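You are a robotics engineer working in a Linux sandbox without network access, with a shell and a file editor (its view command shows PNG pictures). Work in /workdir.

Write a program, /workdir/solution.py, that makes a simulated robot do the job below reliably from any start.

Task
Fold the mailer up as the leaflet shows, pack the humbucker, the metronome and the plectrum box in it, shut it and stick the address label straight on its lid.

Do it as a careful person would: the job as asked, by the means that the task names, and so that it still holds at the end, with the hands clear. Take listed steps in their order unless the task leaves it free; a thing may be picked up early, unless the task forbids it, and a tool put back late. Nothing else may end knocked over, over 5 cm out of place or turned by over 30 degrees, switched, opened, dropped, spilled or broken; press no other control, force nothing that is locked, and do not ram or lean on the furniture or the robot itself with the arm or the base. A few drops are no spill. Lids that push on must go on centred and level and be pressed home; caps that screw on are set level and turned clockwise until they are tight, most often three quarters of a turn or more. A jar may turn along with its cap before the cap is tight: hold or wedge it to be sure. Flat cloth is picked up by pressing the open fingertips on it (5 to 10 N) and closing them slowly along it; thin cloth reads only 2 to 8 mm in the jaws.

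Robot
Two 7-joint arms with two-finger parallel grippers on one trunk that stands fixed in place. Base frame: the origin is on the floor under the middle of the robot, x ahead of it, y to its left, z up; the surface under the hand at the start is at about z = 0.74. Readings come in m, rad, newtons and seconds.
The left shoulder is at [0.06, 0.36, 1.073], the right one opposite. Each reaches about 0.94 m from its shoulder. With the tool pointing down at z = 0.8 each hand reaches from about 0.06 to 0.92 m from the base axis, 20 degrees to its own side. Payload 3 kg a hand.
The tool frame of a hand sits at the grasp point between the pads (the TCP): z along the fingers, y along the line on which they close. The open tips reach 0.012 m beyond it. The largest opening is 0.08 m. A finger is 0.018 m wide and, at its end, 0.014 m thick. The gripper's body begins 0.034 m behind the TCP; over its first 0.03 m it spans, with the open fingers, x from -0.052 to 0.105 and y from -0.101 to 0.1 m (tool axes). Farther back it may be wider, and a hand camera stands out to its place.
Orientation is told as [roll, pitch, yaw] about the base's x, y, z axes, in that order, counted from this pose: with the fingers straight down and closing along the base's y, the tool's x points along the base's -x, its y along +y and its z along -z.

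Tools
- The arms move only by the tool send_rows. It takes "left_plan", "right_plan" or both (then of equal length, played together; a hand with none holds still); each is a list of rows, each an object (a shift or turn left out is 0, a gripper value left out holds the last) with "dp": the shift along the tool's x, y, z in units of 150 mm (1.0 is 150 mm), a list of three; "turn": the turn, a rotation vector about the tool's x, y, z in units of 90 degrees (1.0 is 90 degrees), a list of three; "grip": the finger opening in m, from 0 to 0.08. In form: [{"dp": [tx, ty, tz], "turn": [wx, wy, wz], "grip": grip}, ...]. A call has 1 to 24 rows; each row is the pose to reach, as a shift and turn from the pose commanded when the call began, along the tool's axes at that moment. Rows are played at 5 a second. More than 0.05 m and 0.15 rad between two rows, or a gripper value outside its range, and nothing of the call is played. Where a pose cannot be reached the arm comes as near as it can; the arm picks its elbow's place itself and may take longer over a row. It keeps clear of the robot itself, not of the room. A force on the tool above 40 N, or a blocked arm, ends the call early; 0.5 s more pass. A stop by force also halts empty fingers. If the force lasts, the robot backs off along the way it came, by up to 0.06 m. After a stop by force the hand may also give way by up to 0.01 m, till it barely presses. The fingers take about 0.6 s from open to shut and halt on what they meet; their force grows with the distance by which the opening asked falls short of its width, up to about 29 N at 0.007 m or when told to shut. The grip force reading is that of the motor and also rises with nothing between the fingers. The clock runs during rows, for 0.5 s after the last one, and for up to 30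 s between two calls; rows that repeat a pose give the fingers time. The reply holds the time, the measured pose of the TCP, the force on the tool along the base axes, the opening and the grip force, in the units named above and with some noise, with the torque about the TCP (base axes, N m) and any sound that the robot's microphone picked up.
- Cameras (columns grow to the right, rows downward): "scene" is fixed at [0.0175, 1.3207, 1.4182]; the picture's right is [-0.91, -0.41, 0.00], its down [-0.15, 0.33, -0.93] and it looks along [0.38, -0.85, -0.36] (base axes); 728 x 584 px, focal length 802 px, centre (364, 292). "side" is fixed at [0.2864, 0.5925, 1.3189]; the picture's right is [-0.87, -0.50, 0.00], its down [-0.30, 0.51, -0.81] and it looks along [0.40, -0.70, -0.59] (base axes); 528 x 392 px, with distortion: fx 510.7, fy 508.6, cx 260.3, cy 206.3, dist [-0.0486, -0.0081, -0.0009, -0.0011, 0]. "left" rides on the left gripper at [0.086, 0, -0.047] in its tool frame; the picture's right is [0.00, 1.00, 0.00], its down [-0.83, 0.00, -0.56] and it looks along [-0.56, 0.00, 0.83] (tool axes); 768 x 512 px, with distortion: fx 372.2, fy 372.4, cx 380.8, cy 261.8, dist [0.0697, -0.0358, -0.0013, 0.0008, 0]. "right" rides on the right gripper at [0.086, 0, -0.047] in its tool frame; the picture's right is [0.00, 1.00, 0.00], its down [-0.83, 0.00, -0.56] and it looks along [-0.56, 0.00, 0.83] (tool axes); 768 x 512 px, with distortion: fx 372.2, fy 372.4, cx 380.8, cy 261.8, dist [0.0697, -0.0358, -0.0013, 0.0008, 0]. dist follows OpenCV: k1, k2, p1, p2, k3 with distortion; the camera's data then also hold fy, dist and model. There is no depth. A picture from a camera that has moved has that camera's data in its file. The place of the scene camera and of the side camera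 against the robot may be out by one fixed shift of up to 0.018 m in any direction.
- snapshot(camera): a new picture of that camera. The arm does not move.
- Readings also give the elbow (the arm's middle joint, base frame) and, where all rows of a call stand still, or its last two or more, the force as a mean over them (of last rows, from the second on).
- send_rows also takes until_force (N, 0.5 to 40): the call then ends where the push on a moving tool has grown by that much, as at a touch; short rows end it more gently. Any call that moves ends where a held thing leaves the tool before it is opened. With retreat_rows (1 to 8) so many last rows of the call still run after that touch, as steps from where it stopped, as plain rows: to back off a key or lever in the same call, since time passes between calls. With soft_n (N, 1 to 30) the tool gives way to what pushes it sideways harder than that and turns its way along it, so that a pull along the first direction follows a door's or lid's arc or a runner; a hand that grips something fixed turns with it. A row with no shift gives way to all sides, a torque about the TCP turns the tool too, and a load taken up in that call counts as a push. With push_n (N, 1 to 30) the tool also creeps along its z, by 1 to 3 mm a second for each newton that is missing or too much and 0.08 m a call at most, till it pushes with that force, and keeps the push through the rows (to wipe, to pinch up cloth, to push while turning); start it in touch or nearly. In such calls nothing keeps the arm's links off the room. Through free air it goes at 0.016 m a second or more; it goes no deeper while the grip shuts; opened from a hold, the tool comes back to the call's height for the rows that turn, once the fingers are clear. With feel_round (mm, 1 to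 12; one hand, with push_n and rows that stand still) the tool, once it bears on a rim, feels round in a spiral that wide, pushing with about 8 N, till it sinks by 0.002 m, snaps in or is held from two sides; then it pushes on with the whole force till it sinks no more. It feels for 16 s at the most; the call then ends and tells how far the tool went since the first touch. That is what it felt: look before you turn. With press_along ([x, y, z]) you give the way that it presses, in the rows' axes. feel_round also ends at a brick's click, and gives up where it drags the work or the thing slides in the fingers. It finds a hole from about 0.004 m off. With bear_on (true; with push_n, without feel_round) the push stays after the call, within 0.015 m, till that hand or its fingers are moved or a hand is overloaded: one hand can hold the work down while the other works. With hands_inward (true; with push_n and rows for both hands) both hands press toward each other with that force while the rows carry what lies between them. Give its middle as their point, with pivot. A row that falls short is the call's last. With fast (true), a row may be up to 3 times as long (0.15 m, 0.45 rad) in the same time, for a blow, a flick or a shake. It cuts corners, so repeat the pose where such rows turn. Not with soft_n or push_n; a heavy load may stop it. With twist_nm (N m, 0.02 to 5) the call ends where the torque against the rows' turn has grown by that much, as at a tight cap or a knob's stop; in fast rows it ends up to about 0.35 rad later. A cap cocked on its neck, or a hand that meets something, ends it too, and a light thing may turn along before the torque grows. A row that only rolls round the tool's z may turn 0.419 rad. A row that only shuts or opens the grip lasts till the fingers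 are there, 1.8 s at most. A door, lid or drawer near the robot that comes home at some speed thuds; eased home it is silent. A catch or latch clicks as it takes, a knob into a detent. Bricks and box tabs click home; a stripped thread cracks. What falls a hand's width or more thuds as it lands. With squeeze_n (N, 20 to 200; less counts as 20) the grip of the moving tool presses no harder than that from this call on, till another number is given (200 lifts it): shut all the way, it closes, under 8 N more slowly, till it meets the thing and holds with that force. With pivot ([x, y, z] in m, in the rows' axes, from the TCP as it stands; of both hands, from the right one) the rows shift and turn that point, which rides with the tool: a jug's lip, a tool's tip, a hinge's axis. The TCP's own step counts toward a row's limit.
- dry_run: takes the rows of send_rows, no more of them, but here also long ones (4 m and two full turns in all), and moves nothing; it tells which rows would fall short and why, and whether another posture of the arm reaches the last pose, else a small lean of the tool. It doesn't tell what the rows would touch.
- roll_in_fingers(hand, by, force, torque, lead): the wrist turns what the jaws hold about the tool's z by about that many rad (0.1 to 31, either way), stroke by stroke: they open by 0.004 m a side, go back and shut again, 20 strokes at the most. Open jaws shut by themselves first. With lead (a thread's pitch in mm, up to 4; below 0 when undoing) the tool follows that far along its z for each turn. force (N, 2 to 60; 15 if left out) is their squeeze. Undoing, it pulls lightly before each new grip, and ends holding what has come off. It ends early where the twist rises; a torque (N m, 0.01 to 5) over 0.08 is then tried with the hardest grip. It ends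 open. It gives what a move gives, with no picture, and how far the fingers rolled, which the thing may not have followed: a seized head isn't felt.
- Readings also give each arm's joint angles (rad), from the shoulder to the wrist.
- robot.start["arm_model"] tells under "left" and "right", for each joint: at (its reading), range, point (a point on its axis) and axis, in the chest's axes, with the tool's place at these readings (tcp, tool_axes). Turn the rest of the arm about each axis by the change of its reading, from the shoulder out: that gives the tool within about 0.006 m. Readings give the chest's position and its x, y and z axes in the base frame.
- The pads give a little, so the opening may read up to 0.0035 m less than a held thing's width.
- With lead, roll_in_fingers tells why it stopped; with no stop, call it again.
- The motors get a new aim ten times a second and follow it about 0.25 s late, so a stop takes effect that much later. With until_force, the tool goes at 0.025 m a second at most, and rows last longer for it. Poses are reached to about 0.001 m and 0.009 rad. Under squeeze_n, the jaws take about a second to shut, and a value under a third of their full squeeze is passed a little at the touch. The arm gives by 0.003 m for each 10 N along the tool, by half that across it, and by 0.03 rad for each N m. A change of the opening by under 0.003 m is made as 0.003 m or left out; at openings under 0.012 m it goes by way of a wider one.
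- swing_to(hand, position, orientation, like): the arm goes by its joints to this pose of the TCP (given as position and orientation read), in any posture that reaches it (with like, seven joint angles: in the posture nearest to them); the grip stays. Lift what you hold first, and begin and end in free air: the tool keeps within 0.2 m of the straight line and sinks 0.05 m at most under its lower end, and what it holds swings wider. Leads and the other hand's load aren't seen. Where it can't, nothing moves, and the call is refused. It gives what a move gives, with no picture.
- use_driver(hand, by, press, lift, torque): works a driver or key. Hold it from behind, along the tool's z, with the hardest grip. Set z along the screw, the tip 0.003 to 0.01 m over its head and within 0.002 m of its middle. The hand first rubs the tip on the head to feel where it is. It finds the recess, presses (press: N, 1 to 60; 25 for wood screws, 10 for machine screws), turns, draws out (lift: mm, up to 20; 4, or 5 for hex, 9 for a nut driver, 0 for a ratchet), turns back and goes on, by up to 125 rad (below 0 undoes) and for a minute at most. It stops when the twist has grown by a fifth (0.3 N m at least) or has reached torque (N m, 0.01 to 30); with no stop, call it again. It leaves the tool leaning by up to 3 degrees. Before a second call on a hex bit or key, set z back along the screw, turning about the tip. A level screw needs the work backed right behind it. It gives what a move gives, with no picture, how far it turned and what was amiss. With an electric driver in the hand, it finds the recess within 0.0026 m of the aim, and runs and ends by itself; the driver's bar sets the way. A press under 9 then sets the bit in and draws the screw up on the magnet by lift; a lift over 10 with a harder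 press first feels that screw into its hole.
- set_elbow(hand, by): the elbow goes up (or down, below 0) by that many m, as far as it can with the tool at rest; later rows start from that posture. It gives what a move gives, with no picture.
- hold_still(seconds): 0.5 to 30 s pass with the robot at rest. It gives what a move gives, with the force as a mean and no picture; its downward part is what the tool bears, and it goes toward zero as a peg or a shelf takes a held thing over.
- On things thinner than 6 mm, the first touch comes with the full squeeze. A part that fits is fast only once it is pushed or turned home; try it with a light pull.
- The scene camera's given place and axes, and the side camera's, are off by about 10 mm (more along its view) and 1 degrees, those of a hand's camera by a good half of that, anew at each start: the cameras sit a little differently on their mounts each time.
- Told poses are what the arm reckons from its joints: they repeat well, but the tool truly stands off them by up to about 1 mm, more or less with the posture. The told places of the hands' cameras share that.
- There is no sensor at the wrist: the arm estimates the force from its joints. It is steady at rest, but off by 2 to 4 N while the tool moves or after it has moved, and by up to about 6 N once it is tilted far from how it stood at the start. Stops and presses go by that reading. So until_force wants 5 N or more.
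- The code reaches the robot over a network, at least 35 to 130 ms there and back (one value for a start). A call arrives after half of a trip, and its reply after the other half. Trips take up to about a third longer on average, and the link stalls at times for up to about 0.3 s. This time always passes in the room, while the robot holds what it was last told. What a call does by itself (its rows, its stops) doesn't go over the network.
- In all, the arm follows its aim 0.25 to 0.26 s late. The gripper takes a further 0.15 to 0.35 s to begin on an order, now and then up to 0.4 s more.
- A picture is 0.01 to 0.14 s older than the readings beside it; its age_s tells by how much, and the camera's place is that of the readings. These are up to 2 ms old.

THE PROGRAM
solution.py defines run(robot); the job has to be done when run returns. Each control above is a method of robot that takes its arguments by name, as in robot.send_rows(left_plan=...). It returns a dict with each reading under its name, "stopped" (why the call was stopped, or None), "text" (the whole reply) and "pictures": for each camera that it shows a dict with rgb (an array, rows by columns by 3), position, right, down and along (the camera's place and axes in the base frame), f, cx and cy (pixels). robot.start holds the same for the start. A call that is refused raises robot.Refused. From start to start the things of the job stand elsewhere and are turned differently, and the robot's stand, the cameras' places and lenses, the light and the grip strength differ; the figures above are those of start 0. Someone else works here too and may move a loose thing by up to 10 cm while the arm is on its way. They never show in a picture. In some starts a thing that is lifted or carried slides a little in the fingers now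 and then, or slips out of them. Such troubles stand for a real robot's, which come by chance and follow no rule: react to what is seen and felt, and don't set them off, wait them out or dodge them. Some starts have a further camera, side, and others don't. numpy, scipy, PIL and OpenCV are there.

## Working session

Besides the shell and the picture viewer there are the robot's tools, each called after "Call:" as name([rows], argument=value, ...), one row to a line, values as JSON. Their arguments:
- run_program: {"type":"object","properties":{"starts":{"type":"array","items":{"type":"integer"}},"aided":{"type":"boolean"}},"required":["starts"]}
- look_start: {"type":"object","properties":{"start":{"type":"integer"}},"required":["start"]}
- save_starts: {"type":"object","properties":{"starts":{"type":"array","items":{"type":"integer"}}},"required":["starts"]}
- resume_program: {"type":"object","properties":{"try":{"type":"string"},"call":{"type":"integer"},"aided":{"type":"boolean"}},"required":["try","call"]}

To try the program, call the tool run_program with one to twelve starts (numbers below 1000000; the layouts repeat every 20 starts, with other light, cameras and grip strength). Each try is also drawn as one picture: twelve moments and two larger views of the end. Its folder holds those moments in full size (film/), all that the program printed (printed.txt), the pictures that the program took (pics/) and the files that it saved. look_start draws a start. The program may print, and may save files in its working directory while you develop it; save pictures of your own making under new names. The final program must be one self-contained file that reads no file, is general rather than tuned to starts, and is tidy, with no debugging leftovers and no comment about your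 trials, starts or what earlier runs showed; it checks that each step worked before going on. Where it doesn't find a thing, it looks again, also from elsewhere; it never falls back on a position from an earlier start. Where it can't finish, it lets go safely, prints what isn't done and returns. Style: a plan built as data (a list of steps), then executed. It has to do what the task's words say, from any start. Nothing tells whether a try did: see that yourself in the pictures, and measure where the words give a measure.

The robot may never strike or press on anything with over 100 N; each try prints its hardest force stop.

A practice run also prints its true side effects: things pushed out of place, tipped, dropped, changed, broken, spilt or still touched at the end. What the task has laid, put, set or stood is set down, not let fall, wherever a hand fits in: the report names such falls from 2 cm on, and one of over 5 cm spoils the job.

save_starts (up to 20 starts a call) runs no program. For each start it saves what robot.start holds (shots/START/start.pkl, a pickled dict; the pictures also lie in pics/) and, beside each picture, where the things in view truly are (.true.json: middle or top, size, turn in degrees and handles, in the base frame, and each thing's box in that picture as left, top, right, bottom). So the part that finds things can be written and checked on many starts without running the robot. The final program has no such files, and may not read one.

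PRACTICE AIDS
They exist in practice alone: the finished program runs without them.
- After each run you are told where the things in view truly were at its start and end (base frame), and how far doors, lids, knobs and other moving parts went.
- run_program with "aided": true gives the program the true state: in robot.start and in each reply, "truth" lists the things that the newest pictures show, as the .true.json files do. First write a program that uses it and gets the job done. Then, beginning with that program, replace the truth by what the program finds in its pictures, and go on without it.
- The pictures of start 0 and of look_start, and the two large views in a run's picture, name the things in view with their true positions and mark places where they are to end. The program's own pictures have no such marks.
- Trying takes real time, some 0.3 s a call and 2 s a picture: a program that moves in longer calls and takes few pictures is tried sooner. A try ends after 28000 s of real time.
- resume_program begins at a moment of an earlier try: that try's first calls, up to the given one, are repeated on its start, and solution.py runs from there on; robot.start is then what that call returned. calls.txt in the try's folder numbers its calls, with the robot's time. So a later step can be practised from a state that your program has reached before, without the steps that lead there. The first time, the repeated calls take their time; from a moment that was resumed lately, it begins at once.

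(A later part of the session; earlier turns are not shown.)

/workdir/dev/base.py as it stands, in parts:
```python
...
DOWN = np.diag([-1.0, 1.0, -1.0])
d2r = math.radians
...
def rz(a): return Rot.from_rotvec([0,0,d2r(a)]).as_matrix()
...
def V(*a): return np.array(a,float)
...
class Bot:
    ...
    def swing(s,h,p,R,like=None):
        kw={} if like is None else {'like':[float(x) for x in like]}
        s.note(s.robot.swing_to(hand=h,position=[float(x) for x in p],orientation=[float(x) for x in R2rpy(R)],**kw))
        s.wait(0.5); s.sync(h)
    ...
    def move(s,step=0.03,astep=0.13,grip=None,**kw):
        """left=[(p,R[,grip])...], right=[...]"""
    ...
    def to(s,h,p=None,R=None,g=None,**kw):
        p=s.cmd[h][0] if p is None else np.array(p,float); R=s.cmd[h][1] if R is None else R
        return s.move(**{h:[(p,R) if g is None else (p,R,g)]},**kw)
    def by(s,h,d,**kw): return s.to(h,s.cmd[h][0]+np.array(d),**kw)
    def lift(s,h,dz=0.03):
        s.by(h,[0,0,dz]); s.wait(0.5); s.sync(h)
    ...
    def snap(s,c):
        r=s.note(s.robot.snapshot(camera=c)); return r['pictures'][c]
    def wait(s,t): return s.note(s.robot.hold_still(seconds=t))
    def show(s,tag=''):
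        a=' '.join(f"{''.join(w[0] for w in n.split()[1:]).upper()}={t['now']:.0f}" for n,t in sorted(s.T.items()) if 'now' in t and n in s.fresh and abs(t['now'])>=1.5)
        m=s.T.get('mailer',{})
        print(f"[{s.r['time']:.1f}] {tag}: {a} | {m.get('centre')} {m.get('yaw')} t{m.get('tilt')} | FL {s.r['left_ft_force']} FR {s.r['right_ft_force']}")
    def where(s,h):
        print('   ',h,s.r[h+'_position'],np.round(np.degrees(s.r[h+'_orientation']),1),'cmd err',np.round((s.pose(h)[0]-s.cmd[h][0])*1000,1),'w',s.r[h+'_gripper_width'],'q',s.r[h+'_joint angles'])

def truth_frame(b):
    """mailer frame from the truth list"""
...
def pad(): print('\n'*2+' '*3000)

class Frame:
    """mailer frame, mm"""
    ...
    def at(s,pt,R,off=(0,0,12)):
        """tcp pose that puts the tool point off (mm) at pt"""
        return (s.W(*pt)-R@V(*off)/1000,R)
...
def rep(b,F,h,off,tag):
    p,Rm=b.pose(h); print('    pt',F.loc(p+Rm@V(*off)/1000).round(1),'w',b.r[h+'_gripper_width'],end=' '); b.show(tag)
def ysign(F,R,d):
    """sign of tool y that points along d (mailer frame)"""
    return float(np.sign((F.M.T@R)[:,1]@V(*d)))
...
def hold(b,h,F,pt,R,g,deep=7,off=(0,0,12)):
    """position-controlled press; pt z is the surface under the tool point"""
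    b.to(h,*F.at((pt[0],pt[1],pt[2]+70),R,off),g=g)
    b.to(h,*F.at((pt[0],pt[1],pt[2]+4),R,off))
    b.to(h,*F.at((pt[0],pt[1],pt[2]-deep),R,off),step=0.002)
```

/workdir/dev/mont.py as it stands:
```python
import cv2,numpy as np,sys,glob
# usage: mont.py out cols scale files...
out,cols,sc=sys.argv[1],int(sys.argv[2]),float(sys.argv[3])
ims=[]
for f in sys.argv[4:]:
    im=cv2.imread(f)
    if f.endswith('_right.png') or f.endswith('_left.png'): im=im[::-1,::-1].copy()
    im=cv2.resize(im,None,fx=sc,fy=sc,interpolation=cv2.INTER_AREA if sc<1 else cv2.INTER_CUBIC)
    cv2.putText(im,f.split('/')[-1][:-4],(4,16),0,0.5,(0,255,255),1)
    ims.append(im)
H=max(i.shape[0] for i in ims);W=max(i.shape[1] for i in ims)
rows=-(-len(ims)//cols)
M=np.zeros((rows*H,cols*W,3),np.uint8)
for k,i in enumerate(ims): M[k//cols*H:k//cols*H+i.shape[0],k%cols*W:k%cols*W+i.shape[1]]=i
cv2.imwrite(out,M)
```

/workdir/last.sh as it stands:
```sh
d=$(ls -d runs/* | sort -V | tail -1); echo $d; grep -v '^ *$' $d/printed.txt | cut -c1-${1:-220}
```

```bash
cd /workdir; ./last.sh
```

```text
runs/014_start1
[10.9] held:  | [0.521, -0.018, 0.741] -91.0 t0 | FL [0.4, 0.5, -0.1] FR [-6.7, -0.6, 19.8]
    right [0.5193, -0.0839, 0.7572] [  0.  -21.9  88.6] cmd err [-0.   0.2  7.9] w 0.0699 q [0.133, 0.604, 0.405, 2.272, 0.737, 0.166, -1.813]
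    pt [-46.4 258.3   4.6] w 0.08 [16.8] above:  | [0.521, -0.018, 0.741] -91.0 t0 | FL [0.8, 1.2, -0.7] FR [-5.6, -0.5, 19.0]
    pt [-46.6 258.    0.9] w 0.0792 [18.1] ready:  | [0.521, -0.018, 0.741] -91.0 t0 | FL [-3.5, 3.1, 5.1] FR [-5.6, -0.4, 19.1]
    pt [-47.1 255.6   1.1] w 0.08 [19.3] v 252:  | [0.521, -0.017, 0.741] -91.0 t0 | FL [4.0, 1.4, 4.0] FR [-6.0, -0.7, 19.4]
    pt [-47.  253.2   1.1] w 0.08 [20.0] v 250:  | [0.521, -0.017, 0.741] -91.0 t0 | FL [3.4, 2.1, 3.6] FR [-5.8, -0.5, 19.3]
    pt [-46.9 251.7   0.9] w 0.08 [20.8] v 248:  | [0.521, -0.017, 0.741] -91.0 t0 | FL [3.9, 0.8, 3.2] FR [-5.9, -0.7, 19.7]
    pt [-47.1 250.8   0.7] w 0.08 [21.5] v 247:  | [0.521, -0.017, 0.741] -91.0 t0 | FL [4.9, 1.5, 2.9] FR [-5.7, -0.6, 19.5]
    pt [-48.  250.2   3.3] w 0.08 [22.2] a 1:  | [0.521, -0.017, 0.741] -91.0 t0 | FL [5.5, 1.3, -1.3] FR [-5.8, -0.4, 19.0]
    pt [-48.2 249.8   5.8] w 0.08 [23.0] a 2:  | [0.521, -0.017, 0.741] -91.0 t0 | FL [5.7, 1.2, -1.8] FR [-6.0, -0.7, 19.6]
    pt [-48.4 249.5  12.8] w 0.08 [23.9] a 4: BW=2 L=2 | [0.521, -0.017, 0.741] -91.0 t0 | FL [6.7, 0.3, -1.1] FR [-5.8, -0.3, 19.4]
    pt [-48.5 248.3  25.6] w 0.08 [25.0] a 8: BW=4 L=4 | [0.521, -0.017, 0.741] -91.0 t0 | FL [5.0, 2.2, -0.8] FR [-5.7, -0.6, 19.3]
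    pt [-48.4 245.   43.6] w 0.08 [26.4] a 14: BW=6 L=7 TF=2 | [0.521, -0.017, 0.741] -91.0 t0 | FL [6.8, 1.6, 0.2] FR [-5.9, -0.9, 19.6]
    pt [-48.7 239.3  62.2] w 0.08 [27.7] a 20: BW=9 L=11 TF=4 | [0.521, -0.017, 0.741] -91.0 t0 | FL [8.2, 2.5, 1.2] FR [-5.9, -0.3, 19.4]
    pt [-46.8 221.7  88.3] w 0.08 [29.6] a 30:  | [0.521, -0.017, 0.741] -91.0 t0 | FL [-1.0, 0.1, 0.4] FR [-5.0, 0.0, 18.5]
    pt [-46.3 204.4 112.3] w 0.08 [30.8] a 40:  | [0.521, -0.017, 0.741] -91.0 t0 | FL [-0.5, 1.6, 2.2] FR [-4.8, -0.4, 18.5]
    pt [-46.3 180.1 136.8] w 0.08 [32.2] a 50:  | [0.521, -0.017, 0.741] -91.0 t0 | FL [0.4, 0.9, -1.1] FR [-5.2, -0.5, 18.8]
    pt [-46.2 151.9 157.3] w 0.08 [33.5] a 60:  | [0.521, -0.017, 0.741] -91.0 t0 | FL [-0.5, 1.0, 1.3] FR [-5.1, -0.3, 19.1]
    pt [-46.  120.6 171.8] w 0.08 [34.8] a 70:  | [0.521, -0.017, 0.741] -91.0 t0 | FL [1.3, 0.7, 1.6] FR [-4.6, -0.1, 18.3]
[34.8] top:  | [0.521, -0.017, 0.741] -91.0 t0 | FL [1.3, 0.7, 1.6] FR [-4.6, -0.1, 18.3]
    pt [-46.1 167.8 149.8] w 0.08 [36.6] back 55:  | [0.521, -0.017, 0.741] -91.0 t0 | FL [-1.0, 1.2, -0.5] FR [-5.3, -0.3, 19.8]
    pt [-46.6 206.6 114.8] w 0.08 [38.4] back 40:  | [0.521, -0.017, 0.741] -91.0 t0 | FL [-1.1, 0.0, -0.3] FR [-5.2, 0.1, 19.3]
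    pt [-47.  226.9  85.3] w 0.08 [39.7] back 30:  | [0.521, -0.017, 0.741] -91.0 t0 | FL [-1.0, 1.3, 0.3] FR [-4.8, -0.4, 18.7]
[40.8] free:  | [0.521, -0.017, 0.741] -91.0 t0 | FL [0.5, 2.0, 1.1] FR [-4.6, -0.6, 18.7]
real 51.278823375701904
```

```bash
cd /workdir; cat > dev/e9.py <<'EOF'
def run(robot):
    b=Bot(robot); t0=time.time()
    F=Frame(V(0.521,-0.018,0.74),rz(-91.45))
    b.swing('left',[0.55,0.28,1.0],DOWN); b.swing('right',[0.45,-0.2,1.0],DOWN)
    Rr=F.R(-90)
    b.to('right',*F.at((45,-97,60),Rr),g=0.04); b.to('right',*F.at((45,-97,5),Rr))
    def zt(tag):
        b.snap('scene'); print('   ',{n[7:]:b.T[n]['centre'] for n in ['mailer tuck flap','mailer lid','mailer left lid wing'] if n in b.fresh}); b.show(tag)
    for z in [-3,-6,-9]:
        b.to('right',*F.at((45,-97,z),Rr),step=0.002); zt(f'lever {z}')
    R=F.R(-100,55,170); s=ysign(F,R,(-1,0,0)); pad_=(0,s*40,12)
    b.to('left',*F.at((-105,222,120),R,pad_),g=0.08); b.to('left',*F.at((-105,222,30),R,pad_)); b.where('left'); zt('beside')
    b.to('left',*F.at((-62,218,30),R,pad_),step=0.01); zt('under')
    b.to('left',*F.at((-62,218,38),R,pad_),step=0.01)
    b.to('right',*F.at((45,-97,8),Rr),step=0.002); zt('released')
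    b.wait(5); zt('waited')
    Rr=F.R(-90,15,90)
    hold(b,'right',F,(55,-15,6),Rr,0.055,off=(-9,0,12),deep=12); zt('held'); b.where('right')
    def arc(a,r,d): 
        return (51.5+r*math.cos(d2r(a))+d*math.sin(d2r(a)),1.4+r*math.sin(d2r(a))-d*math.cos(d2r(a)))
    for a in [20,30,40,50,60,70]:
        b.to('left',*F.at((-63-a*0.05,*arc(a,170,13)),R,pad_),step=0.008); rep(b,F,'left',pad_,f'a {a}')
    zt('top'); b.snap('left')
    for a in [55,40,25]:
        b.to('left',*F.at((-66,*arc(a,170,13)),R,pad_),step=0.015)
    b.to('left',*F.at((-140,*arc(25,170,13)),R,pad_)); zt('free')
    print('real',time.time()-t0)
    pad()
EOF
cat dev/base.py dev/e9.py > solution.py
```

```text
(no output)
```

Call:
run_program(starts=[1], aided=true)

```text
start 1: the program ran to its end; ended at 45 s after 39 calls; force stops 0; side effects: po mailer is still touched; picture: runs/015_start1/film.png
truly, at the start (base frame, m): mailer middle [0.521, -0.018, 0.741], turned -91.0 degrees; humbucker middle [0.586, 0.333, 0.75], turned 125.0 degrees; mailer inside top [0.525, -0.018, 0.743], turned -91.0 degrees; metronome middle [0.635, 0.217, 0.749], turned 26.0 degrees; plectrum box middle [0.737, 0.342, 0.749], turned 141.0 degrees; address label middle [0.647, -0.33, 0.816], turned -109.0 degrees; power lead middle [0.575, 0.472, 0.742]; power plug middle [0.687, 0.451, 0.745], turned 90.0 degrees; power plug middle [0.687, 0.493, 0.745], turned 90.0 degrees; patch lead middle [0.573, 0.558, 0.743]; patch plug middle [0.694, 0.537, 0.746], turned 90.0 degrees; mailer right back ear middle [0.594, -0.137, 0.741], turned to 0.0 degrees (shut 90.0, open 0.0); mailer right wall top middle [0.517, -0.172, 0.741], turned to 0.0 degrees (shut 90.0, open 0.0); mailer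 right inner wall middle [0.516, -0.201, 0.741], turned to 0.0 degrees (shut 90.0, open 0.0); mailer right lid wing middle [0.673, -0.128, 0.741], turned to 0.0 degrees (shut 90.0, open 0.0); patch plug middle [0.694, 0.579, 0.746], turned 90.0 degrees
truly, at the end (base frame, m): mailer middle [0.473, -0.016, 0.741], turned -92.0 degrees; humbucker middle [0.586, 0.333, 0.75], turned 125.0 degrees; mailer inside top [0.477, -0.016, 0.743], turned -92.0 degrees; metronome middle [0.635, 0.217, 0.749], turned 26.0 degrees; plectrum box middle [0.737, 0.342, 0.749], turned 141.0 degrees; address label middle [0.647, -0.33, 0.816], turned -109.0 degrees; mailer back wall middle [0.551, -0.018, 0.741], turned to 0.0 degrees (shut 90.0, open 0.0); mailer right outer wall middle [0.469, -0.141, 0.742], turned to 0.0 degrees (shut 90.0, open 0.0); mailer right back ear middle [0.545, -0.135, 0.742], turned to 0.0 degrees (shut 90.0, open 0.0); mailer right wall top middle [0.468, -0.17, 0.742], turned to 0.0 degrees (shut 90.0, open 0.0); mailer front wall middle [0.395, -0.013, 0.741], turned to -1.4 degrees (shut 90.0, open 0.0); mailer right front ear middle [0.392, -0.13, 0.741], turned to 0.7 degrees (shut 90.0, open 0.0); mailer right inner wall middle [0.467, -0.199, 0.742], turned to -0.0 degrees (shut 90.0, open 0.0); mailer right lid wing middle [0.624, -0.127, 0.742], turned to 0.0 degrees (shut 90.0, open 0.0); mailer lid middle [0.627, -0.021, 0.742], turned to -0.0 degrees (shut 90.0, open 0.0); mailer left lid wing middle [0.632, 0.085, 0.742], turned to 0.4 degrees (shut 90.0, open 0.0)
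truly, parts that move: mailer right back ear turns from 90 (shut) to 0 (open) degrees: 0 at the start, 0 to 0 on the way, 0 at the end; mailer right wall top turns from 90 (shut) to 0 (open) degrees: 0 at the start, 0 to 0 on the way, 0 at the end; mailer right inner wall turns from 90 (shut) to 0 (open) degrees: 0 at the start, 0 to 0 on the way, -0 at the end; mailer right lid wing turns from 90 (shut) to 0 (open) degrees: 0 at the start, 0 to 0 on the way, 0 at the end; mailer left inner wall turns from 90 (shut) to 0 (open) degrees: 0 at the start, 0 to 0 on the way, 0 at the end; mailer left wall top turns from 90 (shut) to 0 (open) degrees: 0 at the start, 0 to 0 on the way, -0 at the end; mailer left outer wall turns from 90 (shut) to 0 (open) degrees: -0 at the start, -0 to -0 on the way, -0 at the end; mailer left back ear turns from 90 (shut) to 0 (open) degrees: 0 at the start, 0 to 0 on the way, 0 at the end
```

```bash
cd /workdir; ./last.sh; python3 dev/mont.py v/a.png 4 0.55 $(ls -d runs/* | sort -V | tail -1)/pics/*_scene.png
```

```text
runs/015_start1
    {}
[10.1] lever -3: FW=-2 | [0.518, -0.018, 0.759] -91.0 t13 | FL [-0.9, -0.2, -1.2] FR [-1.9, -0.1, 3.3]
    {}
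[11.1] lever -6: FW=-2 | [0.514, -0.018, 0.771] -91.0 t23 | FL [-1.0, -0.2, -1.1] FR [-1.6, 0.9, 3.8]
    {}
[12.1] lever -9: FW=-2 | [0.507, -0.017, 0.78] -91.0 t32 | FL [-0.9, -0.2, -1.0] FR [-2.1, 0.7, 3.6]
    left [0.7437, 0.0674, 0.8102] [-54.9   0.1 -11.6] cmd err [ 0.7 -1.1  0.6] w 0.08 q [-0.019, 1.07, 0.354, 1.278, 0.78, 1.03, -0.525]
    {'tuck flap': [0.697, -0.022, 0.904], 'lid': [0.636, -0.021, 0.864], 'left lid wing': [0.639, 0.085, 0.866]}
[16.8] beside: FW=-2 | [0.506, -0.017, 0.78] -91.0 t33 | FL [1.0, 1.2, -0.2] FR [-2.5, 1.5, 4.0]
    {'tuck flap': [0.694, -0.022, 0.908], 'lid': [0.634, -0.021, 0.868], 'left lid wing': [0.636, 0.085, 0.87]}
[18.4] under: FW=-2 | [0.506, -0.017, 0.782] -91.0 t34 | FL [-0.6, 0.4, 0.7] FR [-1.3, 1.3, 4.2]
    {'tuck flap': [0.699, -0.024, 0.742], 'lid': [0.626, -0.022, 0.742], 'left lid wing': [0.631, 0.084, 0.742]}
[21.5] released:  | [0.472, -0.016, 0.742] -92.0 t1 | FL [-1.0, 0.5, 1.6] FR [0.3, 0.5, -0.6]
    {'tuck flap': [0.699, -0.024, 0.742], 'lid': [0.626, -0.022, 0.742], 'left lid wing': [0.631, 0.084, 0.742]}
[27.1] waited:  | [0.472, -0.016, 0.742] -92.0 t1 | FL [-1.1, 0.4, 1.5] FR [0.2, 0.1, -0.5]
    {'tuck flap': [0.699, -0.024, 0.742], 'lid': [0.627, -0.021, 0.742]}
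[31.9] held:  | [0.472, -0.016, 0.741] -92.0 t0 | FL [-1.2, 1.7, 1.2] FR [-7.3, -5.4, 24.8]
    right [0.4986, -0.0722, 0.7565] [-0.2 14.9 -1.1] cmd err [-0.4  0.3  8.6] w 0.0548 q [0.257, 0.62, 0.281, 2.105, -0.056, 0.665, 0.574]
    pt [-63.2 215.7  47.5] w 0.08 [33.6] a 20:  | [0.472, -0.016, 0.741] -92.0 t0 | FL [-0.1, 3.2, 0.2] FR [-6.6, -4.7, 23.9]
    pt [-64.4 205.4  75.1] w 0.08 [35.0] a 30:  | [0.472, -0.016, 0.741] -92.0 t0 | FL [0.8, 1.3, 0.6] FR [-6.3, -4.6, 23.1]
    pt [-64.3 190.2 100.9] w 0.08 [36.3] a 40:  | [0.472, -0.016, 0.741] -92.0 t0 | FL [0.6, 2.0, -0.1] FR [-6.5, -4.9, 24.6]
    pt [-65.4 171.1 123.2] w 0.08 [37.6] a 50:  | [0.473, -0.016, 0.741] -92.0 t0 | FL [-1.3, 0.4, -0.3] FR [-5.8, -4.4, 22.8]
    pt [-65.6 148.4 142.3] w 0.08 [39.0] a 60:  | [0.473, -0.016, 0.741] -92.0 t0 | FL [0.0, 1.8, -0.2] FR [-5.7, -4.3, 23.2]
    pt [-65.8 121.8 157.1] w 0.08 [40.3] a 70:  | [0.473, -0.016, 0.741] -92.0 t0 | FL [0.1, 2.5, -0.3] FR [-5.7, -4.1, 23.8]
    {'lid': [0.627, -0.021, 0.742]}
[40.3] top:  | [0.473, -0.016, 0.741] -92.0 t0 | FL [0.1, 2.5, -0.3] FR [-5.7, -4.1, 23.8]
    {'lid': [0.627, -0.021, 0.742], 'left lid wing': [0.632, 0.085, 0.742]}
[45.1] free:  | [0.473, -0.016, 0.741] -92.0 t0 | FL [0.2, 0.2, 0.6] FR [-5.7, -4.8, 24.5]
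real 64.49802422523499
```

View /workdir/v/a.png

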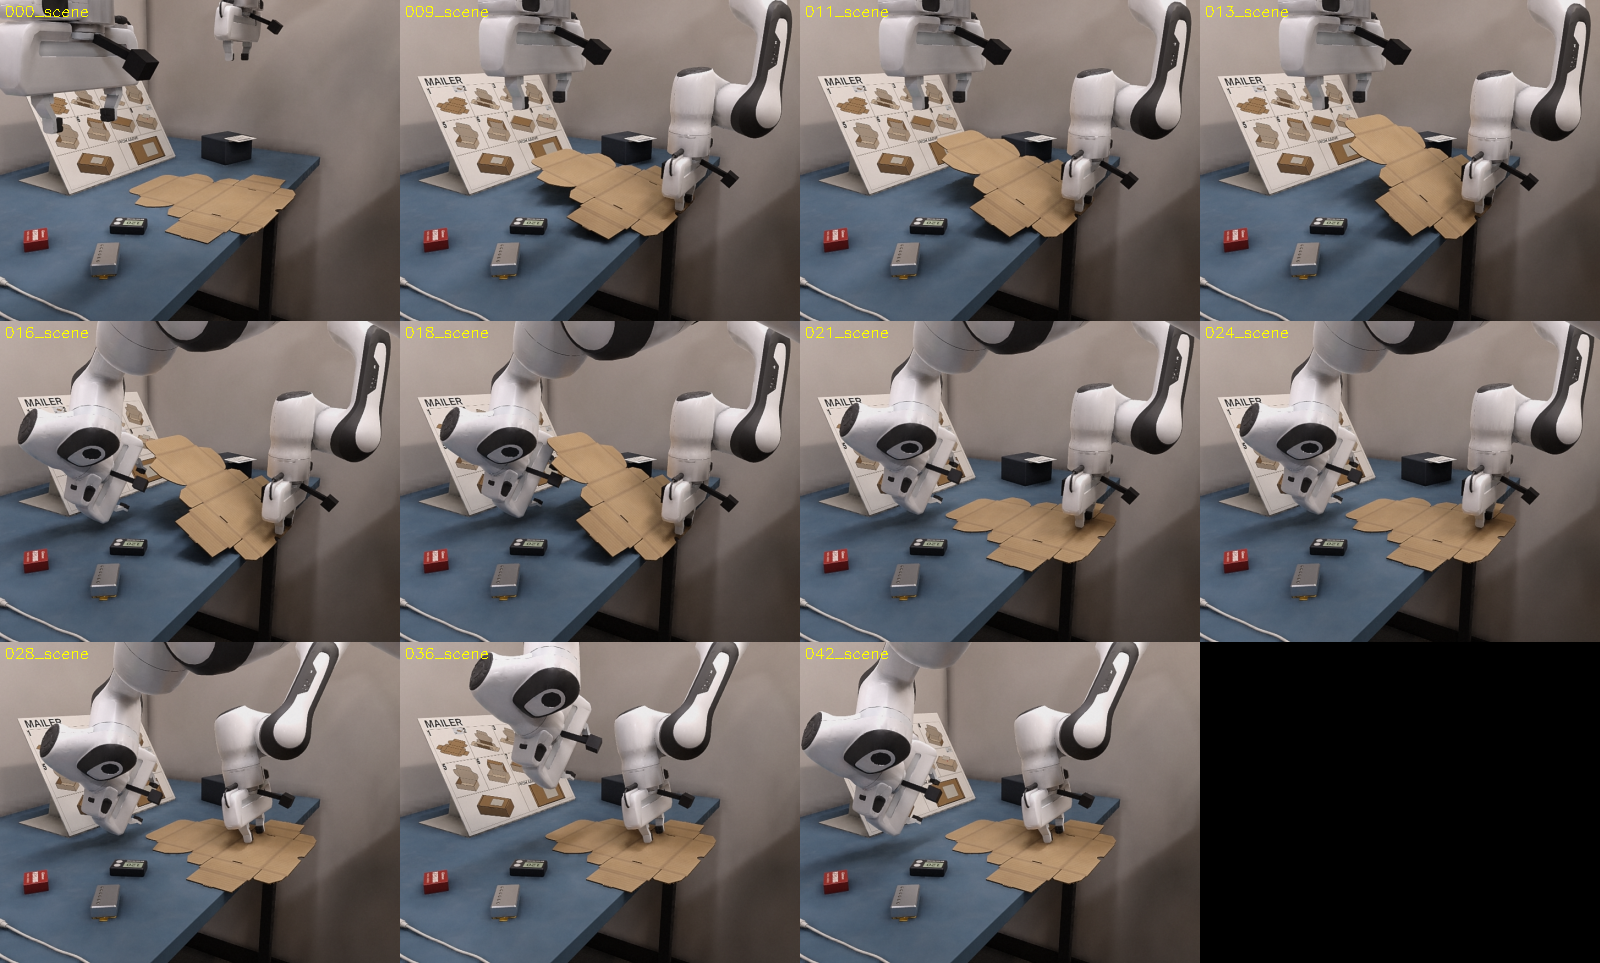

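```bash
cd /workdir; cat > dev/e10.py <<'EOF'
def run(robot):
    b=Bot(robot); t0=time.time()
    F=Frame(V(0.521,-0.018,0.74),rz(-91.45))
    b.swing('left',[0.55,0.2,0.95],DOWN); b.swing('right',[0.45,-0.2,0.95],DOWN)
    def cage(x,y,yaw,z,gap=1.5):
        G=Frame(V(x,y,0.74),rz(yaw)); R=G.R(-90)
        return dict(left=G.at((-156.2-gap,61.8+gap,z),R)+(0,),right=G.at((156.2+gap,-61.8-gap,z),R)+(0,))
    def go(*poses,**kw):
        b.move(left=[p['left'] for p in poses],right=[p['right'] for p in poses],**kw)
    P=(0.521,-0.018,-91.45)
    go(cage(*P,40,6)); go(cage(*P,5,6)); go(cage(*P,0,6),cage(*P,0),step=0.003); b.show('in'); b.where('left'); b.where('right')
    for Q in [(0.56,-0.04,-80),(0.56,-0.04,-100),(0.53,-0.03,-90),(0.485,-0.02,-90)]:
        go(*[cage(*(np.array(P)*(1-t)+np.array(Q)*t),0) for t in np.linspace(0,1,6)[1:]],step=0.008); P=Q; b.show(f'{Q}'); b.where('left'); b.where('right')
    go(cage(*P,0,5),cage(*P,60,5)); b.snap('scene'); b.show('out')
    F=Frame(*truth_frame(b)); print(F.O,F.M[:,0])
    Rr=F.R(-90)
    b.to('left',[0.62,0.22,0.9])
    b.to('right',*F.at((45,-97,60),Rr),g=0.04); b.to('right',*F.at((45,-97,5),Rr))
    def zt(tag):
        b.snap('scene'); print('   ',{n[7:]:b.T[n]['centre'] for n in ['mailer tuck flap','mailer lid','mailer left lid wing'] if n in b.fresh}); b.show(tag)
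    for z in [-11]:
        b.to('right',*F.at((45,-97,z),Rr),step=0.002); zt(f'lever {z}')
    R=F.R(-100,55,170); s=ysign(F,R,(-1,0,0)); pad_=(0,s*40,12)
    b.to('left',*F.at((-105,218,120),R,pad_),g=0.08); b.to('left',*F.at((-105,218,28),R,pad_)); b.where('left'); zt('beside')
    b.to('left',*F.at((-62,216,28),R,pad_),step=0.01); zt('under')
    b.to('left',*F.at((-62,216,38),R,pad_),step=0.01)
    b.to('right',*F.at((45,-97,8),Rr),step=0.002); zt('released')
    b.wait(5); zt('waited')
    Rr=F.R(-90,15,90)
    hold(b,'right',F,(55,-15,6),Rr,0.055,off=(-9,0,12),deep=12); zt('held'); b.where('right')
    def arc(a,r,d): 
        return (51.5+r*math.cos(d2r(a))+d*math.sin(d2r(a)),1.4+r*math.sin(d2r(a))-d*math.cos(d2r(a)))
    for a in [20,30,40,50,60,70]:
        b.to('left',*F.at((-63-a*0.05,*arc(a,170,13)),R,pad_),step=0.008); rep(b,F,'left',pad_,f'a {a}')
    zt('top'); b.snap('left')
    for a in [55,40,25]:
        b.to('left',*F.at((-66,*arc(a,170,13)),R,pad_),step=0.015)
    b.to('left',*F.at((-140,*arc(25,170,13)),R,pad_)); zt('free')
    print('real',time.time()-t0)
    pad()
EOF
cat dev/base.py dev/e10.py > solution.py
```

```text
(no output)
```

Call:
run_program(starts=[1], aided=true)

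```text
start 1: the program ran to its end; ended at 59 s after 45 calls; force stops 3, the hardest at 40 N; side effects: po mailer is still touched; picture: runs/016_start1/film.png
truly, at the start (base frame, m): mailer middle [0.521, -0.018, 0.741], turned -91.0 degrees; humbucker middle [0.586, 0.333, 0.75], turned 125.0 degrees; mailer inside top [0.525, -0.018, 0.743], turned -91.0 degrees; metronome middle [0.635, 0.217, 0.749], turned 26.0 degrees; plectrum box middle [0.737, 0.342, 0.749], turned 141.0 degrees; address label middle [0.647, -0.33, 0.816], turned -109.0 degrees; power lead middle [0.575, 0.472, 0.742]; power plug middle [0.687, 0.451, 0.745], turned 90.0 degrees; power plug middle [0.687, 0.493, 0.745], turned 90.0 degrees; patch lead middle [0.573, 0.558, 0.743]; patch plug middle [0.694, 0.537, 0.746], turned 90.0 degrees; mailer right back ear middle [0.594, -0.137, 0.741], turned to 0.0 degrees (shut 90.0, open 0.0); mailer right wall top middle [0.517, -0.172, 0.741], turned to 0.0 degrees (shut 90.0, open 0.0); mailer right inner wall middle [0.516, -0.201, 0.741], turned to 0.0 degrees (shut 90.0, open 0.0); mailer right lid wing middle [0.673, -0.128, 0.741], turned to 0.0 degrees (shut 90.0, open 0.0); patch plug middle [0.694, 0.579, 0.746], turned 90.0 degrees
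truly, at the end (base frame, m): mailer middle [0.485, -0.02, 0.741], turned -89.0 degrees; humbucker middle [0.586, 0.333, 0.75], turned 125.0 degrees; mailer inside top [0.489, -0.02, 0.743], turned -89.0 degrees; metronome middle [0.682, 0.126, 0.749], turned 25.0 degrees; plectrum box middle [0.737, 0.342, 0.749], turned 141.0 degrees; address label middle [0.647, -0.33, 0.816], turned -109.0 degrees; mailer right outer wall middle [0.487, -0.145, 0.742], turned to 0.1 degrees (shut 90.0, open 0.0); mailer front wall middle [0.408, -0.021, 0.741], turned to -1.5 degrees (shut 90.0, open 0.0); mailer right front ear middle [0.41, -0.138, 0.741], turned to 0.1 degrees (shut 90.0, open 0.0); mailer left lid wing middle [0.63, 0.088, 0.786], turned to 0.0 degrees (shut 90.0, open 0.0); mailer right wall top middle [0.487, -0.175, 0.742], turned to 0.1 degrees (shut 90.0, open 0.0); mailer back wall middle [0.561, -0.019, 0.753], turned to 24.7 degrees (shut 90.0, open 0.0); mailer right back ear middle [0.561, -0.136, 0.752], turned to 0.0 degrees (shut 90.0, open 0.0); mailer tuck flap middle [0.695, -0.017, 0.817], turned to 1.3 degrees (shut 90.0, open 0.0); mailer right inner wall middle [0.487, -0.204, 0.742], turned to 0.0 degrees (shut 90.0, open 0.0); mailer lid middle [0.63, -0.018, 0.785], turned to 0.8 degrees (shut 90.0, open 0.0)
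truly, parts that move: mailer right back ear turns from 90 (shut) to 0 (open) degrees: 0 at the start, 0 to 0 on the way, 0 at the end; mailer right wall top turns from 90 (shut) to 0 (open) degrees: 0 at the start, 0 to 0.1 on the way, 0.1 at the end; mailer right inner wall turns from 90 (shut) to 0 (open) degrees: 0 at the start, 0 to 0 on the way, 0 at the end; mailer right lid wing turns from 90 (shut) to 0 (open) degrees: 0 at the start, 0 to 0 on the way, 0 at the end; mailer left inner wall turns from 90 (shut) to 0 (open) degrees: 0 at the start, 0 to 0 on the way, 0 at the end; mailer left wall top turns from 90 (shut) to 0 (open) degrees: 0 at the start, 0 to 0 on the way, 0 at the end; mailer left outer wall turns from 90 (shut) to 0 (open) degrees: -0 at the start, -0 to -0 on the way, -0 at the end; mailer left back ear turns from 90 (shut) to 0 (open) degrees: 0 at the start, 0 to 0.3 on the way, -0 at the end
```

```bash
cd /workdir; ./last.sh; python3 dev/mont.py v/a.png 4 0.55 $(ls -d runs/* | sort -V | tail -1)/pics/*_scene.png
```

```text
runs/016_start1
[9.4] in:  | [0.521, -0.018, 0.741] -91.0 t0 | FL [-0.4, 1.4, 0.0] FR [-0.3, 1.2, 1.2]
    left [0.5885, 0.1378, 0.7522] [-0.1  0.1 -1.4] cmd err [ 0.2 -0.2  0.2] w 0.0 q [0.368, 0.641, 0.026, 2.086, -0.033, 0.419, 0.396]
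    right [0.4532, -0.1741, 0.7522] [-0.1  0.2 -1.3] cmd err [-0.5 -0.1  0.2] w 0.0 q [0.353, 0.431, 0.058, 2.553, -0.147, 0.164, 0.574]
   >> ['stopped in row 10 (right hand): the force on the tool passed its limit at 40 N (the readings are from after the stop); the commanded pose is now the measured one']
[12.2] (0.56, -0.04, -80):  | [0.555, -0.039, 0.741] -80.0 t0 | FL [-0.5, 1.6, 1.0] FR [-1.2, -0.6, 0.5]
    left [0.5948, 0.1267, 0.7523] [-0.1  0.2  9.7] cmd err [0. 0. 0.] w 0.0 q [0.422, 0.658, -0.009, 2.046, 0.019, 0.44, 0.565]
    right [0.5218, -0.2054, 0.7526] [0.1 0.1 9.6] cmd err [0. 0. 0.] w 0.0 q [0.182, 0.504, 0.106, 2.386, -0.197, 0.262, 0.298]
   >> ['stopped in row 10 (left hand): the force on the tool passed its limit at 40 N (the readings are from after the stop); the commanded pose is now the measured one']
[14.9] (0.56, -0.04, -100):  | [0.557, -0.041, 0.742] -98.0 t0 | FL [0.1, 1.0, 1.3] FR [-0.6, 1.3, 0.1]
    left [0.6467, 0.1077, 0.7524] [-0.1  0.1 -8.5] cmd err [0. 0. 0.] w 0.0 q [0.356, 0.77, 0.051, 1.82, -0.063, 0.555, 0.297]
    right [0.4742, -0.1876, 0.7524] [ 0.1 -0.2 -8.6] cmd err [0. 0. 0.] w 0.0 q [0.335, 0.447, 0.04, 2.517, -0.099, 0.176, 0.618]
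[17.4] (0.53, -0.03, -90):  | [0.532, -0.03, 0.742] -90.0 t0 | FL [2.9, 2.4, -2.3] FR [0.2, 0.3, 0.6]
    left [0.5935, 0.1274, 0.7522] [ 0.1 -0.2  0. ] cmd err [ 0.2 -0.3  0.2] w 0.0 q [0.394, 0.654, 0.016, 2.054, -0.031, 0.429, 0.435]
    right [0.467, -0.1866, 0.7521] [-0.1  0.   0. ] cmd err [0.3 1.1 0.1] w 0.0 q [0.316, 0.44, 0.058, 2.532, -0.154, 0.173, 0.517]
[19.9] (0.485, -0.02, -90):  | [0.488, -0.02, 0.742] -90.0 t0 | FL [1.1, -0.6, 2.5] FR [-0.1, -0.9, -0.1]
    left [0.5487, 0.137, 0.7523] [ 0.1 -0.2  0. ] cmd err [ 0.4 -0.7  0.3] w 0.0 q [0.408, 0.578, 0.016, 2.22, -0.033, 0.342, 0.452]
    right [0.4222, -0.1778, 0.7522] [-0.1  0.   0. ] cmd err [ 0.5 -0.1  0.2] w 0.0 q [0.396, 0.394, 0.037, 2.646, -0.155, 0.103, 0.585]
[21.1] out:  | [0.488, -0.02, 0.742] -90.0 t0 | FL [2.0, 1.4, 0.4] FR [0.3, 0.6, -0.7]
[ 0.488 -0.02   0.74 ] [ 0.006 -1.    -0.   ]
    {'left lid wing': [0.634, 0.087, 0.792]}
[27.1] lever -11: FW=-2 | [0.485, -0.02, 0.752] -90.0 t15 | FL [-1.5, 1.2, 0.4] FR [-0.6, 1.6, 0.5]
   >> ['stopped in row 4 (left hand): the force on the tool passed its limit at 40 N (the readings are from after the stop); the commanded pose is now the measured one']
    left [0.7032, 0.0727, 0.8148] [-54.8   0.2  -9.9] cmd err [0. 0. 0.] w 0.08 q [-0.098, 0.941, 0.431, 1.539, 0.819, 0.906, -0.588]
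    {'tuck flap': [0.704, -0.018, 0.809], 'lid': [0.634, -0.019, 0.791], 'left lid wing': [0.634, 0.087, 0.791]}
[30.8] beside: FW=-2 | [0.485, -0.02, 0.752] -90.0 t15 | FL [-1.6, 1.6, 4.7] FR [0.8, 1.1, 1.1]
    {'tuck flap': [0.705, -0.018, 0.808], 'lid': [0.634, -0.019, 0.79], 'left lid wing': [0.634, 0.087, 0.79]}
[32.4] under: FW=-2 | [0.485, -0.02, 0.751] -90.0 t15 | FL [-0.2, 4.4, 10.9] FR [0.6, 1.0, 1.3]
    {'tuck flap': [0.708, -0.018, 0.792], 'lid': [0.637, -0.019, 0.778], 'left lid wing': [0.637, 0.087, 0.778]}
[35.7] released: FW=-2 | [0.485, -0.02, 0.749] -90.0 t11 | FL [-1.4, 1.6, 0.1] FR [0.0, 1.3, 0.1]
    {'tuck flap': [0.708, -0.018, 0.792], 'lid': [0.637, -0.019, 0.778], 'left lid wing': [0.636, 0.087, 0.778]}
[41.3] waited: FW=-2 | [0.485, -0.02, 0.749] -90.0 t11 | FL [-1.4, 1.6, 0.0] FR [-0.1, 1.3, 0.5]
    {'tuck flap': [0.705, -0.018, 0.792], 'lid': [0.636, -0.019, 0.768], 'left lid wing': [0.636, 0.087, 0.768]}
[46.0] held: BW=11 FW=-2 L=8 | [0.485, -0.02, 0.741] -90.0 t0 | FL [-1.3, 2.2, -0.7] FR [-6.4, -2.7, 24.4]
    right [0.4694, -0.0748, 0.7564] [-0.1 14.6  0. ] cmd err [1.7 0.3 8.5] w 0.055 q [0.314, 0.564, 0.248, 2.203, -0.005, 0.609, 0.543]
    pt [-63.3 215.8  47.3] w 0.08 [47.0] a 20: BW=13 FW=-2 L=10 | [0.485, -0.02, 0.741] -90.0 t0 | FL [0.0, 1.6, -2.0] FR [-5.8, -2.8, 23.8]
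    pt [-64.7 205.4  74.7] w 0.08 [48.3] a 30: BW=21 FW=-2 L=11 | [0.485, -0.02, 0.741] -89.0 t0 | FL [-0.7, 2.5, -0.1] FR [-5.5, -2.2, 23.7]
    pt [-64.7 190.  100.8] w 0.08 [49.6] a 40: BW=31 FW=-2 L=11 | [0.485, -0.02, 0.741] -89.0 t0 | FL [0.3, -0.1, -0.9] FR [-5.3, -2.0, 23.9]
    pt [-65.5 171.  123. ] w 0.08 [51.0] a 50: BW=41 FW=-2 L=11 | [0.485, -0.02, 0.741] -89.0 t0 | FL [1.3, 2.5, -1.1] FR [-5.1, -2.1, 23.7]
    pt [-66.1 148.5 141.8] w 0.08 [52.3] a 60: BW=50 FW=-2 L=11 | [0.485, -0.02, 0.741] -89.0 t0 | FL [1.8, 0.3, -1.4] FR [-4.6, -1.7, 23.2]
    pt [-67.1 122.8 156.8] w 0.08 [53.7] a 70: BW=60 FW=-2 L=11 | [0.485, -0.02, 0.741] -89.0 t0 | FL [1.9, 0.2, -0.2] FR [-4.5, -1.9, 23.1]
    {'tuck flap': [0.603, -0.019, 0.904], 'lid': [0.579, -0.019, 0.835], 'left lid wing': [0.579, 0.087, 0.835]}
[53.7] top: BW=60 FW=-2 L=11 | [0.485, -0.02, 0.741] -89.0 t0 | FL [1.9, 0.2, -0.2] FR [-4.5, -1.9, 23.1]
    {'tuck flap': [0.695, -0.017, 0.817], 'lid': [0.63, -0.018, 0.785], 'left lid wing': [0.63, 0.088, 0.786]}
[59.0] free: BW=25 FW=-2 | [0.485, -0.02, 0.741] -89.0 t0 | FL [0.8, 1.5, 0.2] FR [-4.1, -1.3, 24.0]
real 97.69611883163452
```

View /workdir/v/a.png

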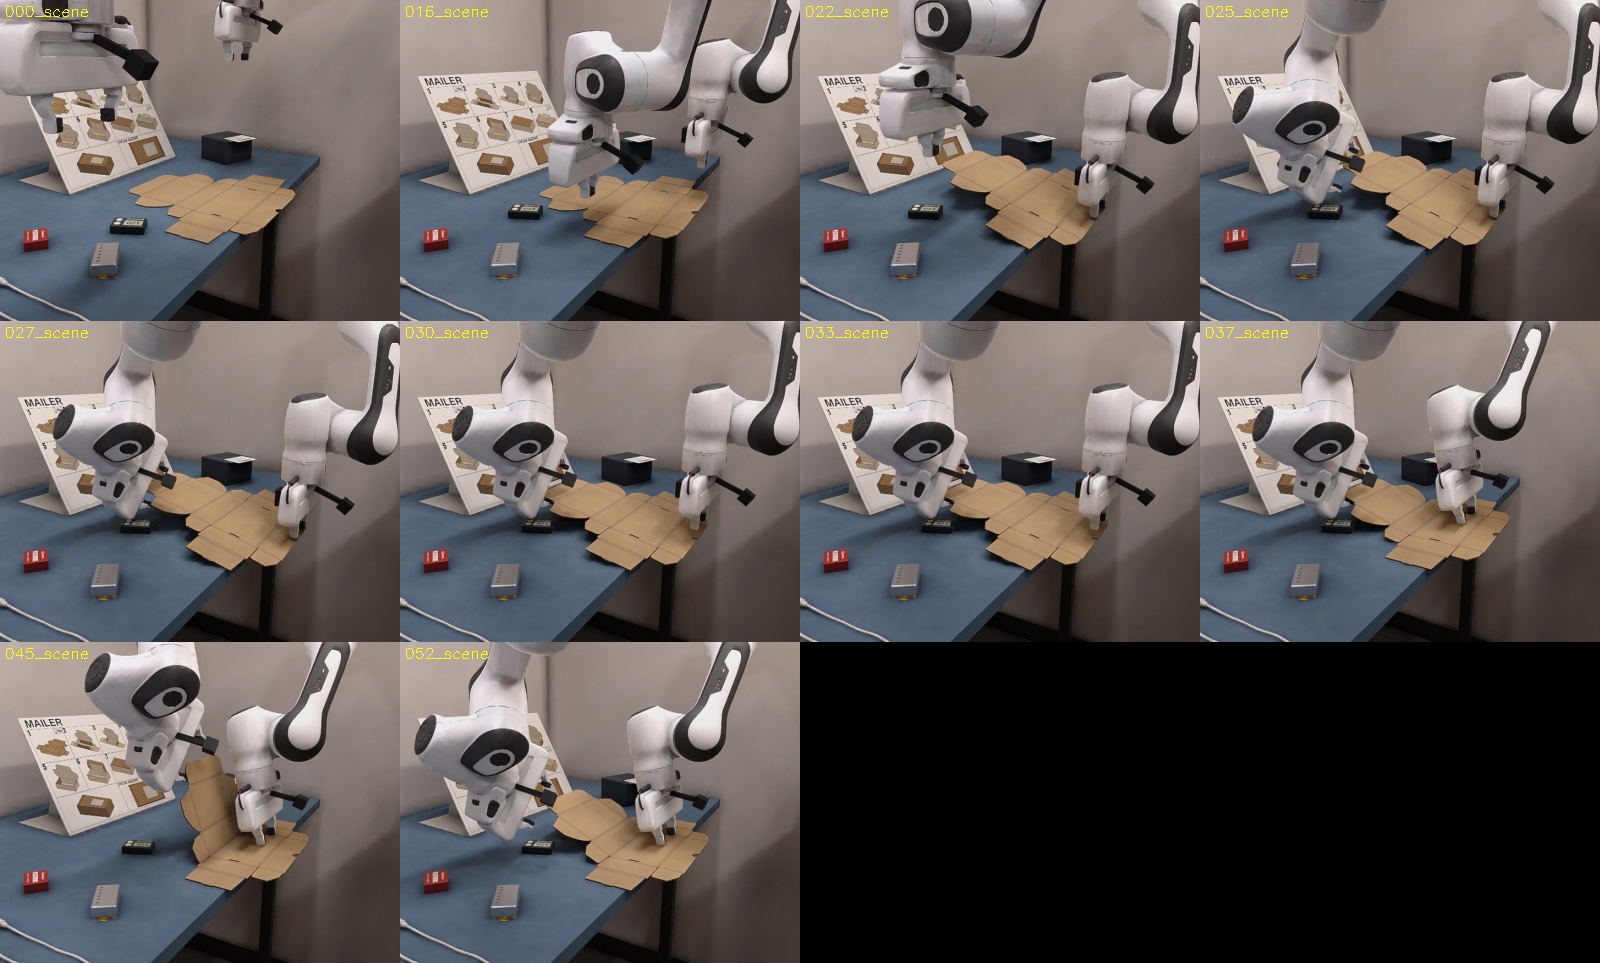

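```bash
cd /workdir; cat >> dev/base.py <<'EOF'
def sweep(theta,L,lean,d,half=1.4):
    """fingertip corner (outward, up) that holds a flap of length L at angle theta"""
    a,l=d2r(theta),d2r(lean); p=V(math.cos(a),math.sin(a)); n=V(math.sin(a),-math.cos(a))
    q=L*p+half*n+d*V(-math.sin(l),-math.cos(l)) if theta<90-lean else (L-d)*p+half*n
    return q[0],q[1]+1.4
def angles(b,tag,cams=('scene',)):
    for c in cams: b.snap(c)
    b.show(tag)
EOF
cat > dev/e11.py <<'EOF'
def run(robot):
    b=Bot(robot); t0=time.time()
    F=Frame(V(0.485,-0.0198,0.74),rz(-89.2))
    b.by('left',[0,0.05,0.1])
    R=F.R(-90,30,-90); off=(-9,0,12)
    def fw(a,lean,R,u=-72):
        s,z=sweep(a,53,lean,13); return F.at((u,-51.5-s,z),R,off)
    b.to('left',*F.at((-72,-130,90),R,off),g=0)
    b.to('left',*F.at((-72,-115,-14),R,off)); b.to('left',*fw(-3,30,R))
    b.move(left=[fw(a,30,R) for a in np.linspace(0,75,12)]); b.show('fw 75')
    b.move(left=[fw(a,30,R) for a in np.linspace(65,20,5)]); b.by('left',[-0.02,0,0.06]); b.show('fw off')
    b.lift('right',0.1); b.show('free')
    Rr=F.R(0,10,0)
    hold(b,'right',F,(185,10,2.8),Rr,0.04,off=(9,0,12),deep=9); b.show('held'); b.where('right')
    R=F.R(-90)
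    b.to('left',*F.at((-35,-110,70),R,off),g=0.03); b.to('left',*fw(20,0,R,-35))
    for T in [0,20,30,30]:
        b.move(left=[fw(a,0,R,-35) for a in np.linspace(30 if T==0 else 65,143,16)])
        if T: b.wait(T)
        b.show(f'fw top {T}')
        b.move(left=[fw(a,0,R,-35) for a in np.linspace(135,60,8)]); b.show('   rest')
    b.by('left',[-0.01,0,0.08])
    R=F.R(-100,55,170); s=ysign(F,R,(-1,0,0)); pad_=(0,s*40,12)
    def arc(a,r,d): 
        return (51.5+r*math.cos(d2r(a))+d*math.sin(d2r(a)),1.4+r*math.sin(d2r(a))-d*math.cos(d2r(a)))
    b.to('left',*F.at((-170,60,150),R,pad_),g=0.08); b.to('left',*F.at((-150,*arc(20,170,13)),R,pad_))
    b.to('left',*F.at((-64,*arc(20,170,13)),R,pad_))
    for T in [0,20,30,30]:
        b.move(left=[F.at((-66,*arc(a,170,13)),R,pad_) for a in np.linspace(30 if T==0 else 70,148,20)])
        if T: b.wait(T)
        angles(b,f'bw top {T}')
        b.move(left=[F.at((-66,*arc(a,170,13)),R,pad_) for a in np.linspace(140,62,12)]); angles(b,'   rest')
    b.by('left',[0,0.1,0.03]); b.lift('right',0.1); angles(b,'end')
    print('real',time.time()-t0)
    pad()
EOF
cat dev/base.py dev/e11.py > solution.py; tail -2 runs/016_start1/calls.txt
```

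```text
44 59.0 s send_rows
45 59.1 s snapshot
```

Call:
resume_program(try="016_start1", call=45, aided=true)

```text
start 1: the program ran to its end; ended at 310 s after 52 calls; force stops 3, the hardest at 40 N; side effects: none; picture: runs/017_start1/film.png
truly, at the start (base frame, m): mailer middle [0.521, -0.018, 0.741], turned -91.0 degrees; humbucker middle [0.586, 0.333, 0.75], turned 125.0 degrees; mailer inside top [0.525, -0.018, 0.743], turned -91.0 degrees; metronome middle [0.635, 0.217, 0.749], turned 26.0 degrees; plectrum box middle [0.737, 0.342, 0.749], turned 141.0 degrees; address label middle [0.647, -0.33, 0.816], turned -109.0 degrees; power lead middle [0.575, 0.472, 0.742]; power plug middle [0.687, 0.451, 0.745], turned 90.0 degrees; power plug middle [0.687, 0.493, 0.745], turned 90.0 degrees; patch lead middle [0.573, 0.558, 0.743]; patch plug middle [0.694, 0.537, 0.746], turned 90.0 degrees; mailer right back ear middle [0.594, -0.137, 0.741], turned to 0.0 degrees (shut 90.0, open 0.0); mailer right wall top middle [0.517, -0.172, 0.741], turned to 0.0 degrees (shut 90.0, open 0.0); mailer right inner wall middle [0.516, -0.201, 0.741], turned to 0.0 degrees (shut 90.0, open 0.0); mailer right lid wing middle [0.673, -0.128, 0.741], turned to 0.0 degrees (shut 90.0, open 0.0); patch plug middle [0.694, 0.579, 0.746], turned 90.0 degrees
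truly, at the end (base frame, m): mailer middle [0.486, -0.02, 0.742], turned -89.0 degrees; humbucker middle [0.586, 0.333, 0.75], turned 125.0 degrees; mailer inside top [0.49, -0.02, 0.743], turned -89.0 degrees; metronome middle [0.682, 0.126, 0.749], turned 25.0 degrees; plectrum box middle [0.737, 0.342, 0.749], turned 141.0 degrees; address label middle [0.647, -0.33, 0.816], turned -109.0 degrees; mailer right inner wall middle [0.488, -0.204, 0.742], turned to 0.4 degrees (shut 90.0, open 0.0); mailer right wall top middle [0.488, -0.175, 0.742], turned to -0.4 degrees (shut 90.0, open 0.0); mailer right outer wall middle [0.488, -0.145, 0.742], turned to 0.0 degrees (shut 90.0, open 0.0); mailer right back ear middle [0.562, -0.136, 0.752], turned to 0.0 degrees (shut 90.0, open 0.0); mailer right front ear middle [0.411, -0.138, 0.741], turned to 0.1 degrees (shut 90.0, open 0.0); mailer right lid wing middle [0.633, -0.124, 0.785], turned to 0.0 degrees (shut 90.0, open 0.0); mailer back wall middle [0.562, -0.019, 0.753], turned to 24.3 degrees (shut 90.0, open 0.0); mailer front wall middle [0.409, -0.021, 0.741], turned to -1.2 degrees (shut 90.0, open 0.0); mailer lid middle [0.631, -0.018, 0.784], turned to 0.5 degrees (shut 90.0, open 0.0); label feeder middle [0.697, -0.347, 0.777], turned -109.0 degrees
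truly, parts that move: mailer right back ear turns from 90 (shut) to 0 (open) degrees: 0 at the start, 0 to 0 on the way, 0 at the end; mailer right wall top turns from 90 (shut) to 0 (open) degrees: 0 at the start, -0.4 to 0.1 on the way, -0.4 at the end; mailer right inner wall turns from 90 (shut) to 0 (open) degrees: 0 at the start, 0 to 0.5 on the way, 0.4 at the end; mailer right lid wing turns from 90 (shut) to 0 (open) degrees: 0 at the start, 0 to 0 on the way, 0 at the end; mailer left inner wall turns from 90 (shut) to 0 (open) degrees: 0 at the start, 0 to 0 on the way, 0 at the end; mailer left wall top turns from 90 (shut) to 0 (open) degrees: 0 at the start, 0 to 0 on the way, 0 at the end; mailer left outer wall turns from 90 (shut) to 0 (open) degrees: -0 at the start, -0 to -0 on the way, -0 at the end; mailer left back ear turns from 90 (shut) to 0 (open) degrees: 0 at the start, 0 to 0.3 on the way, -0 at the end
```

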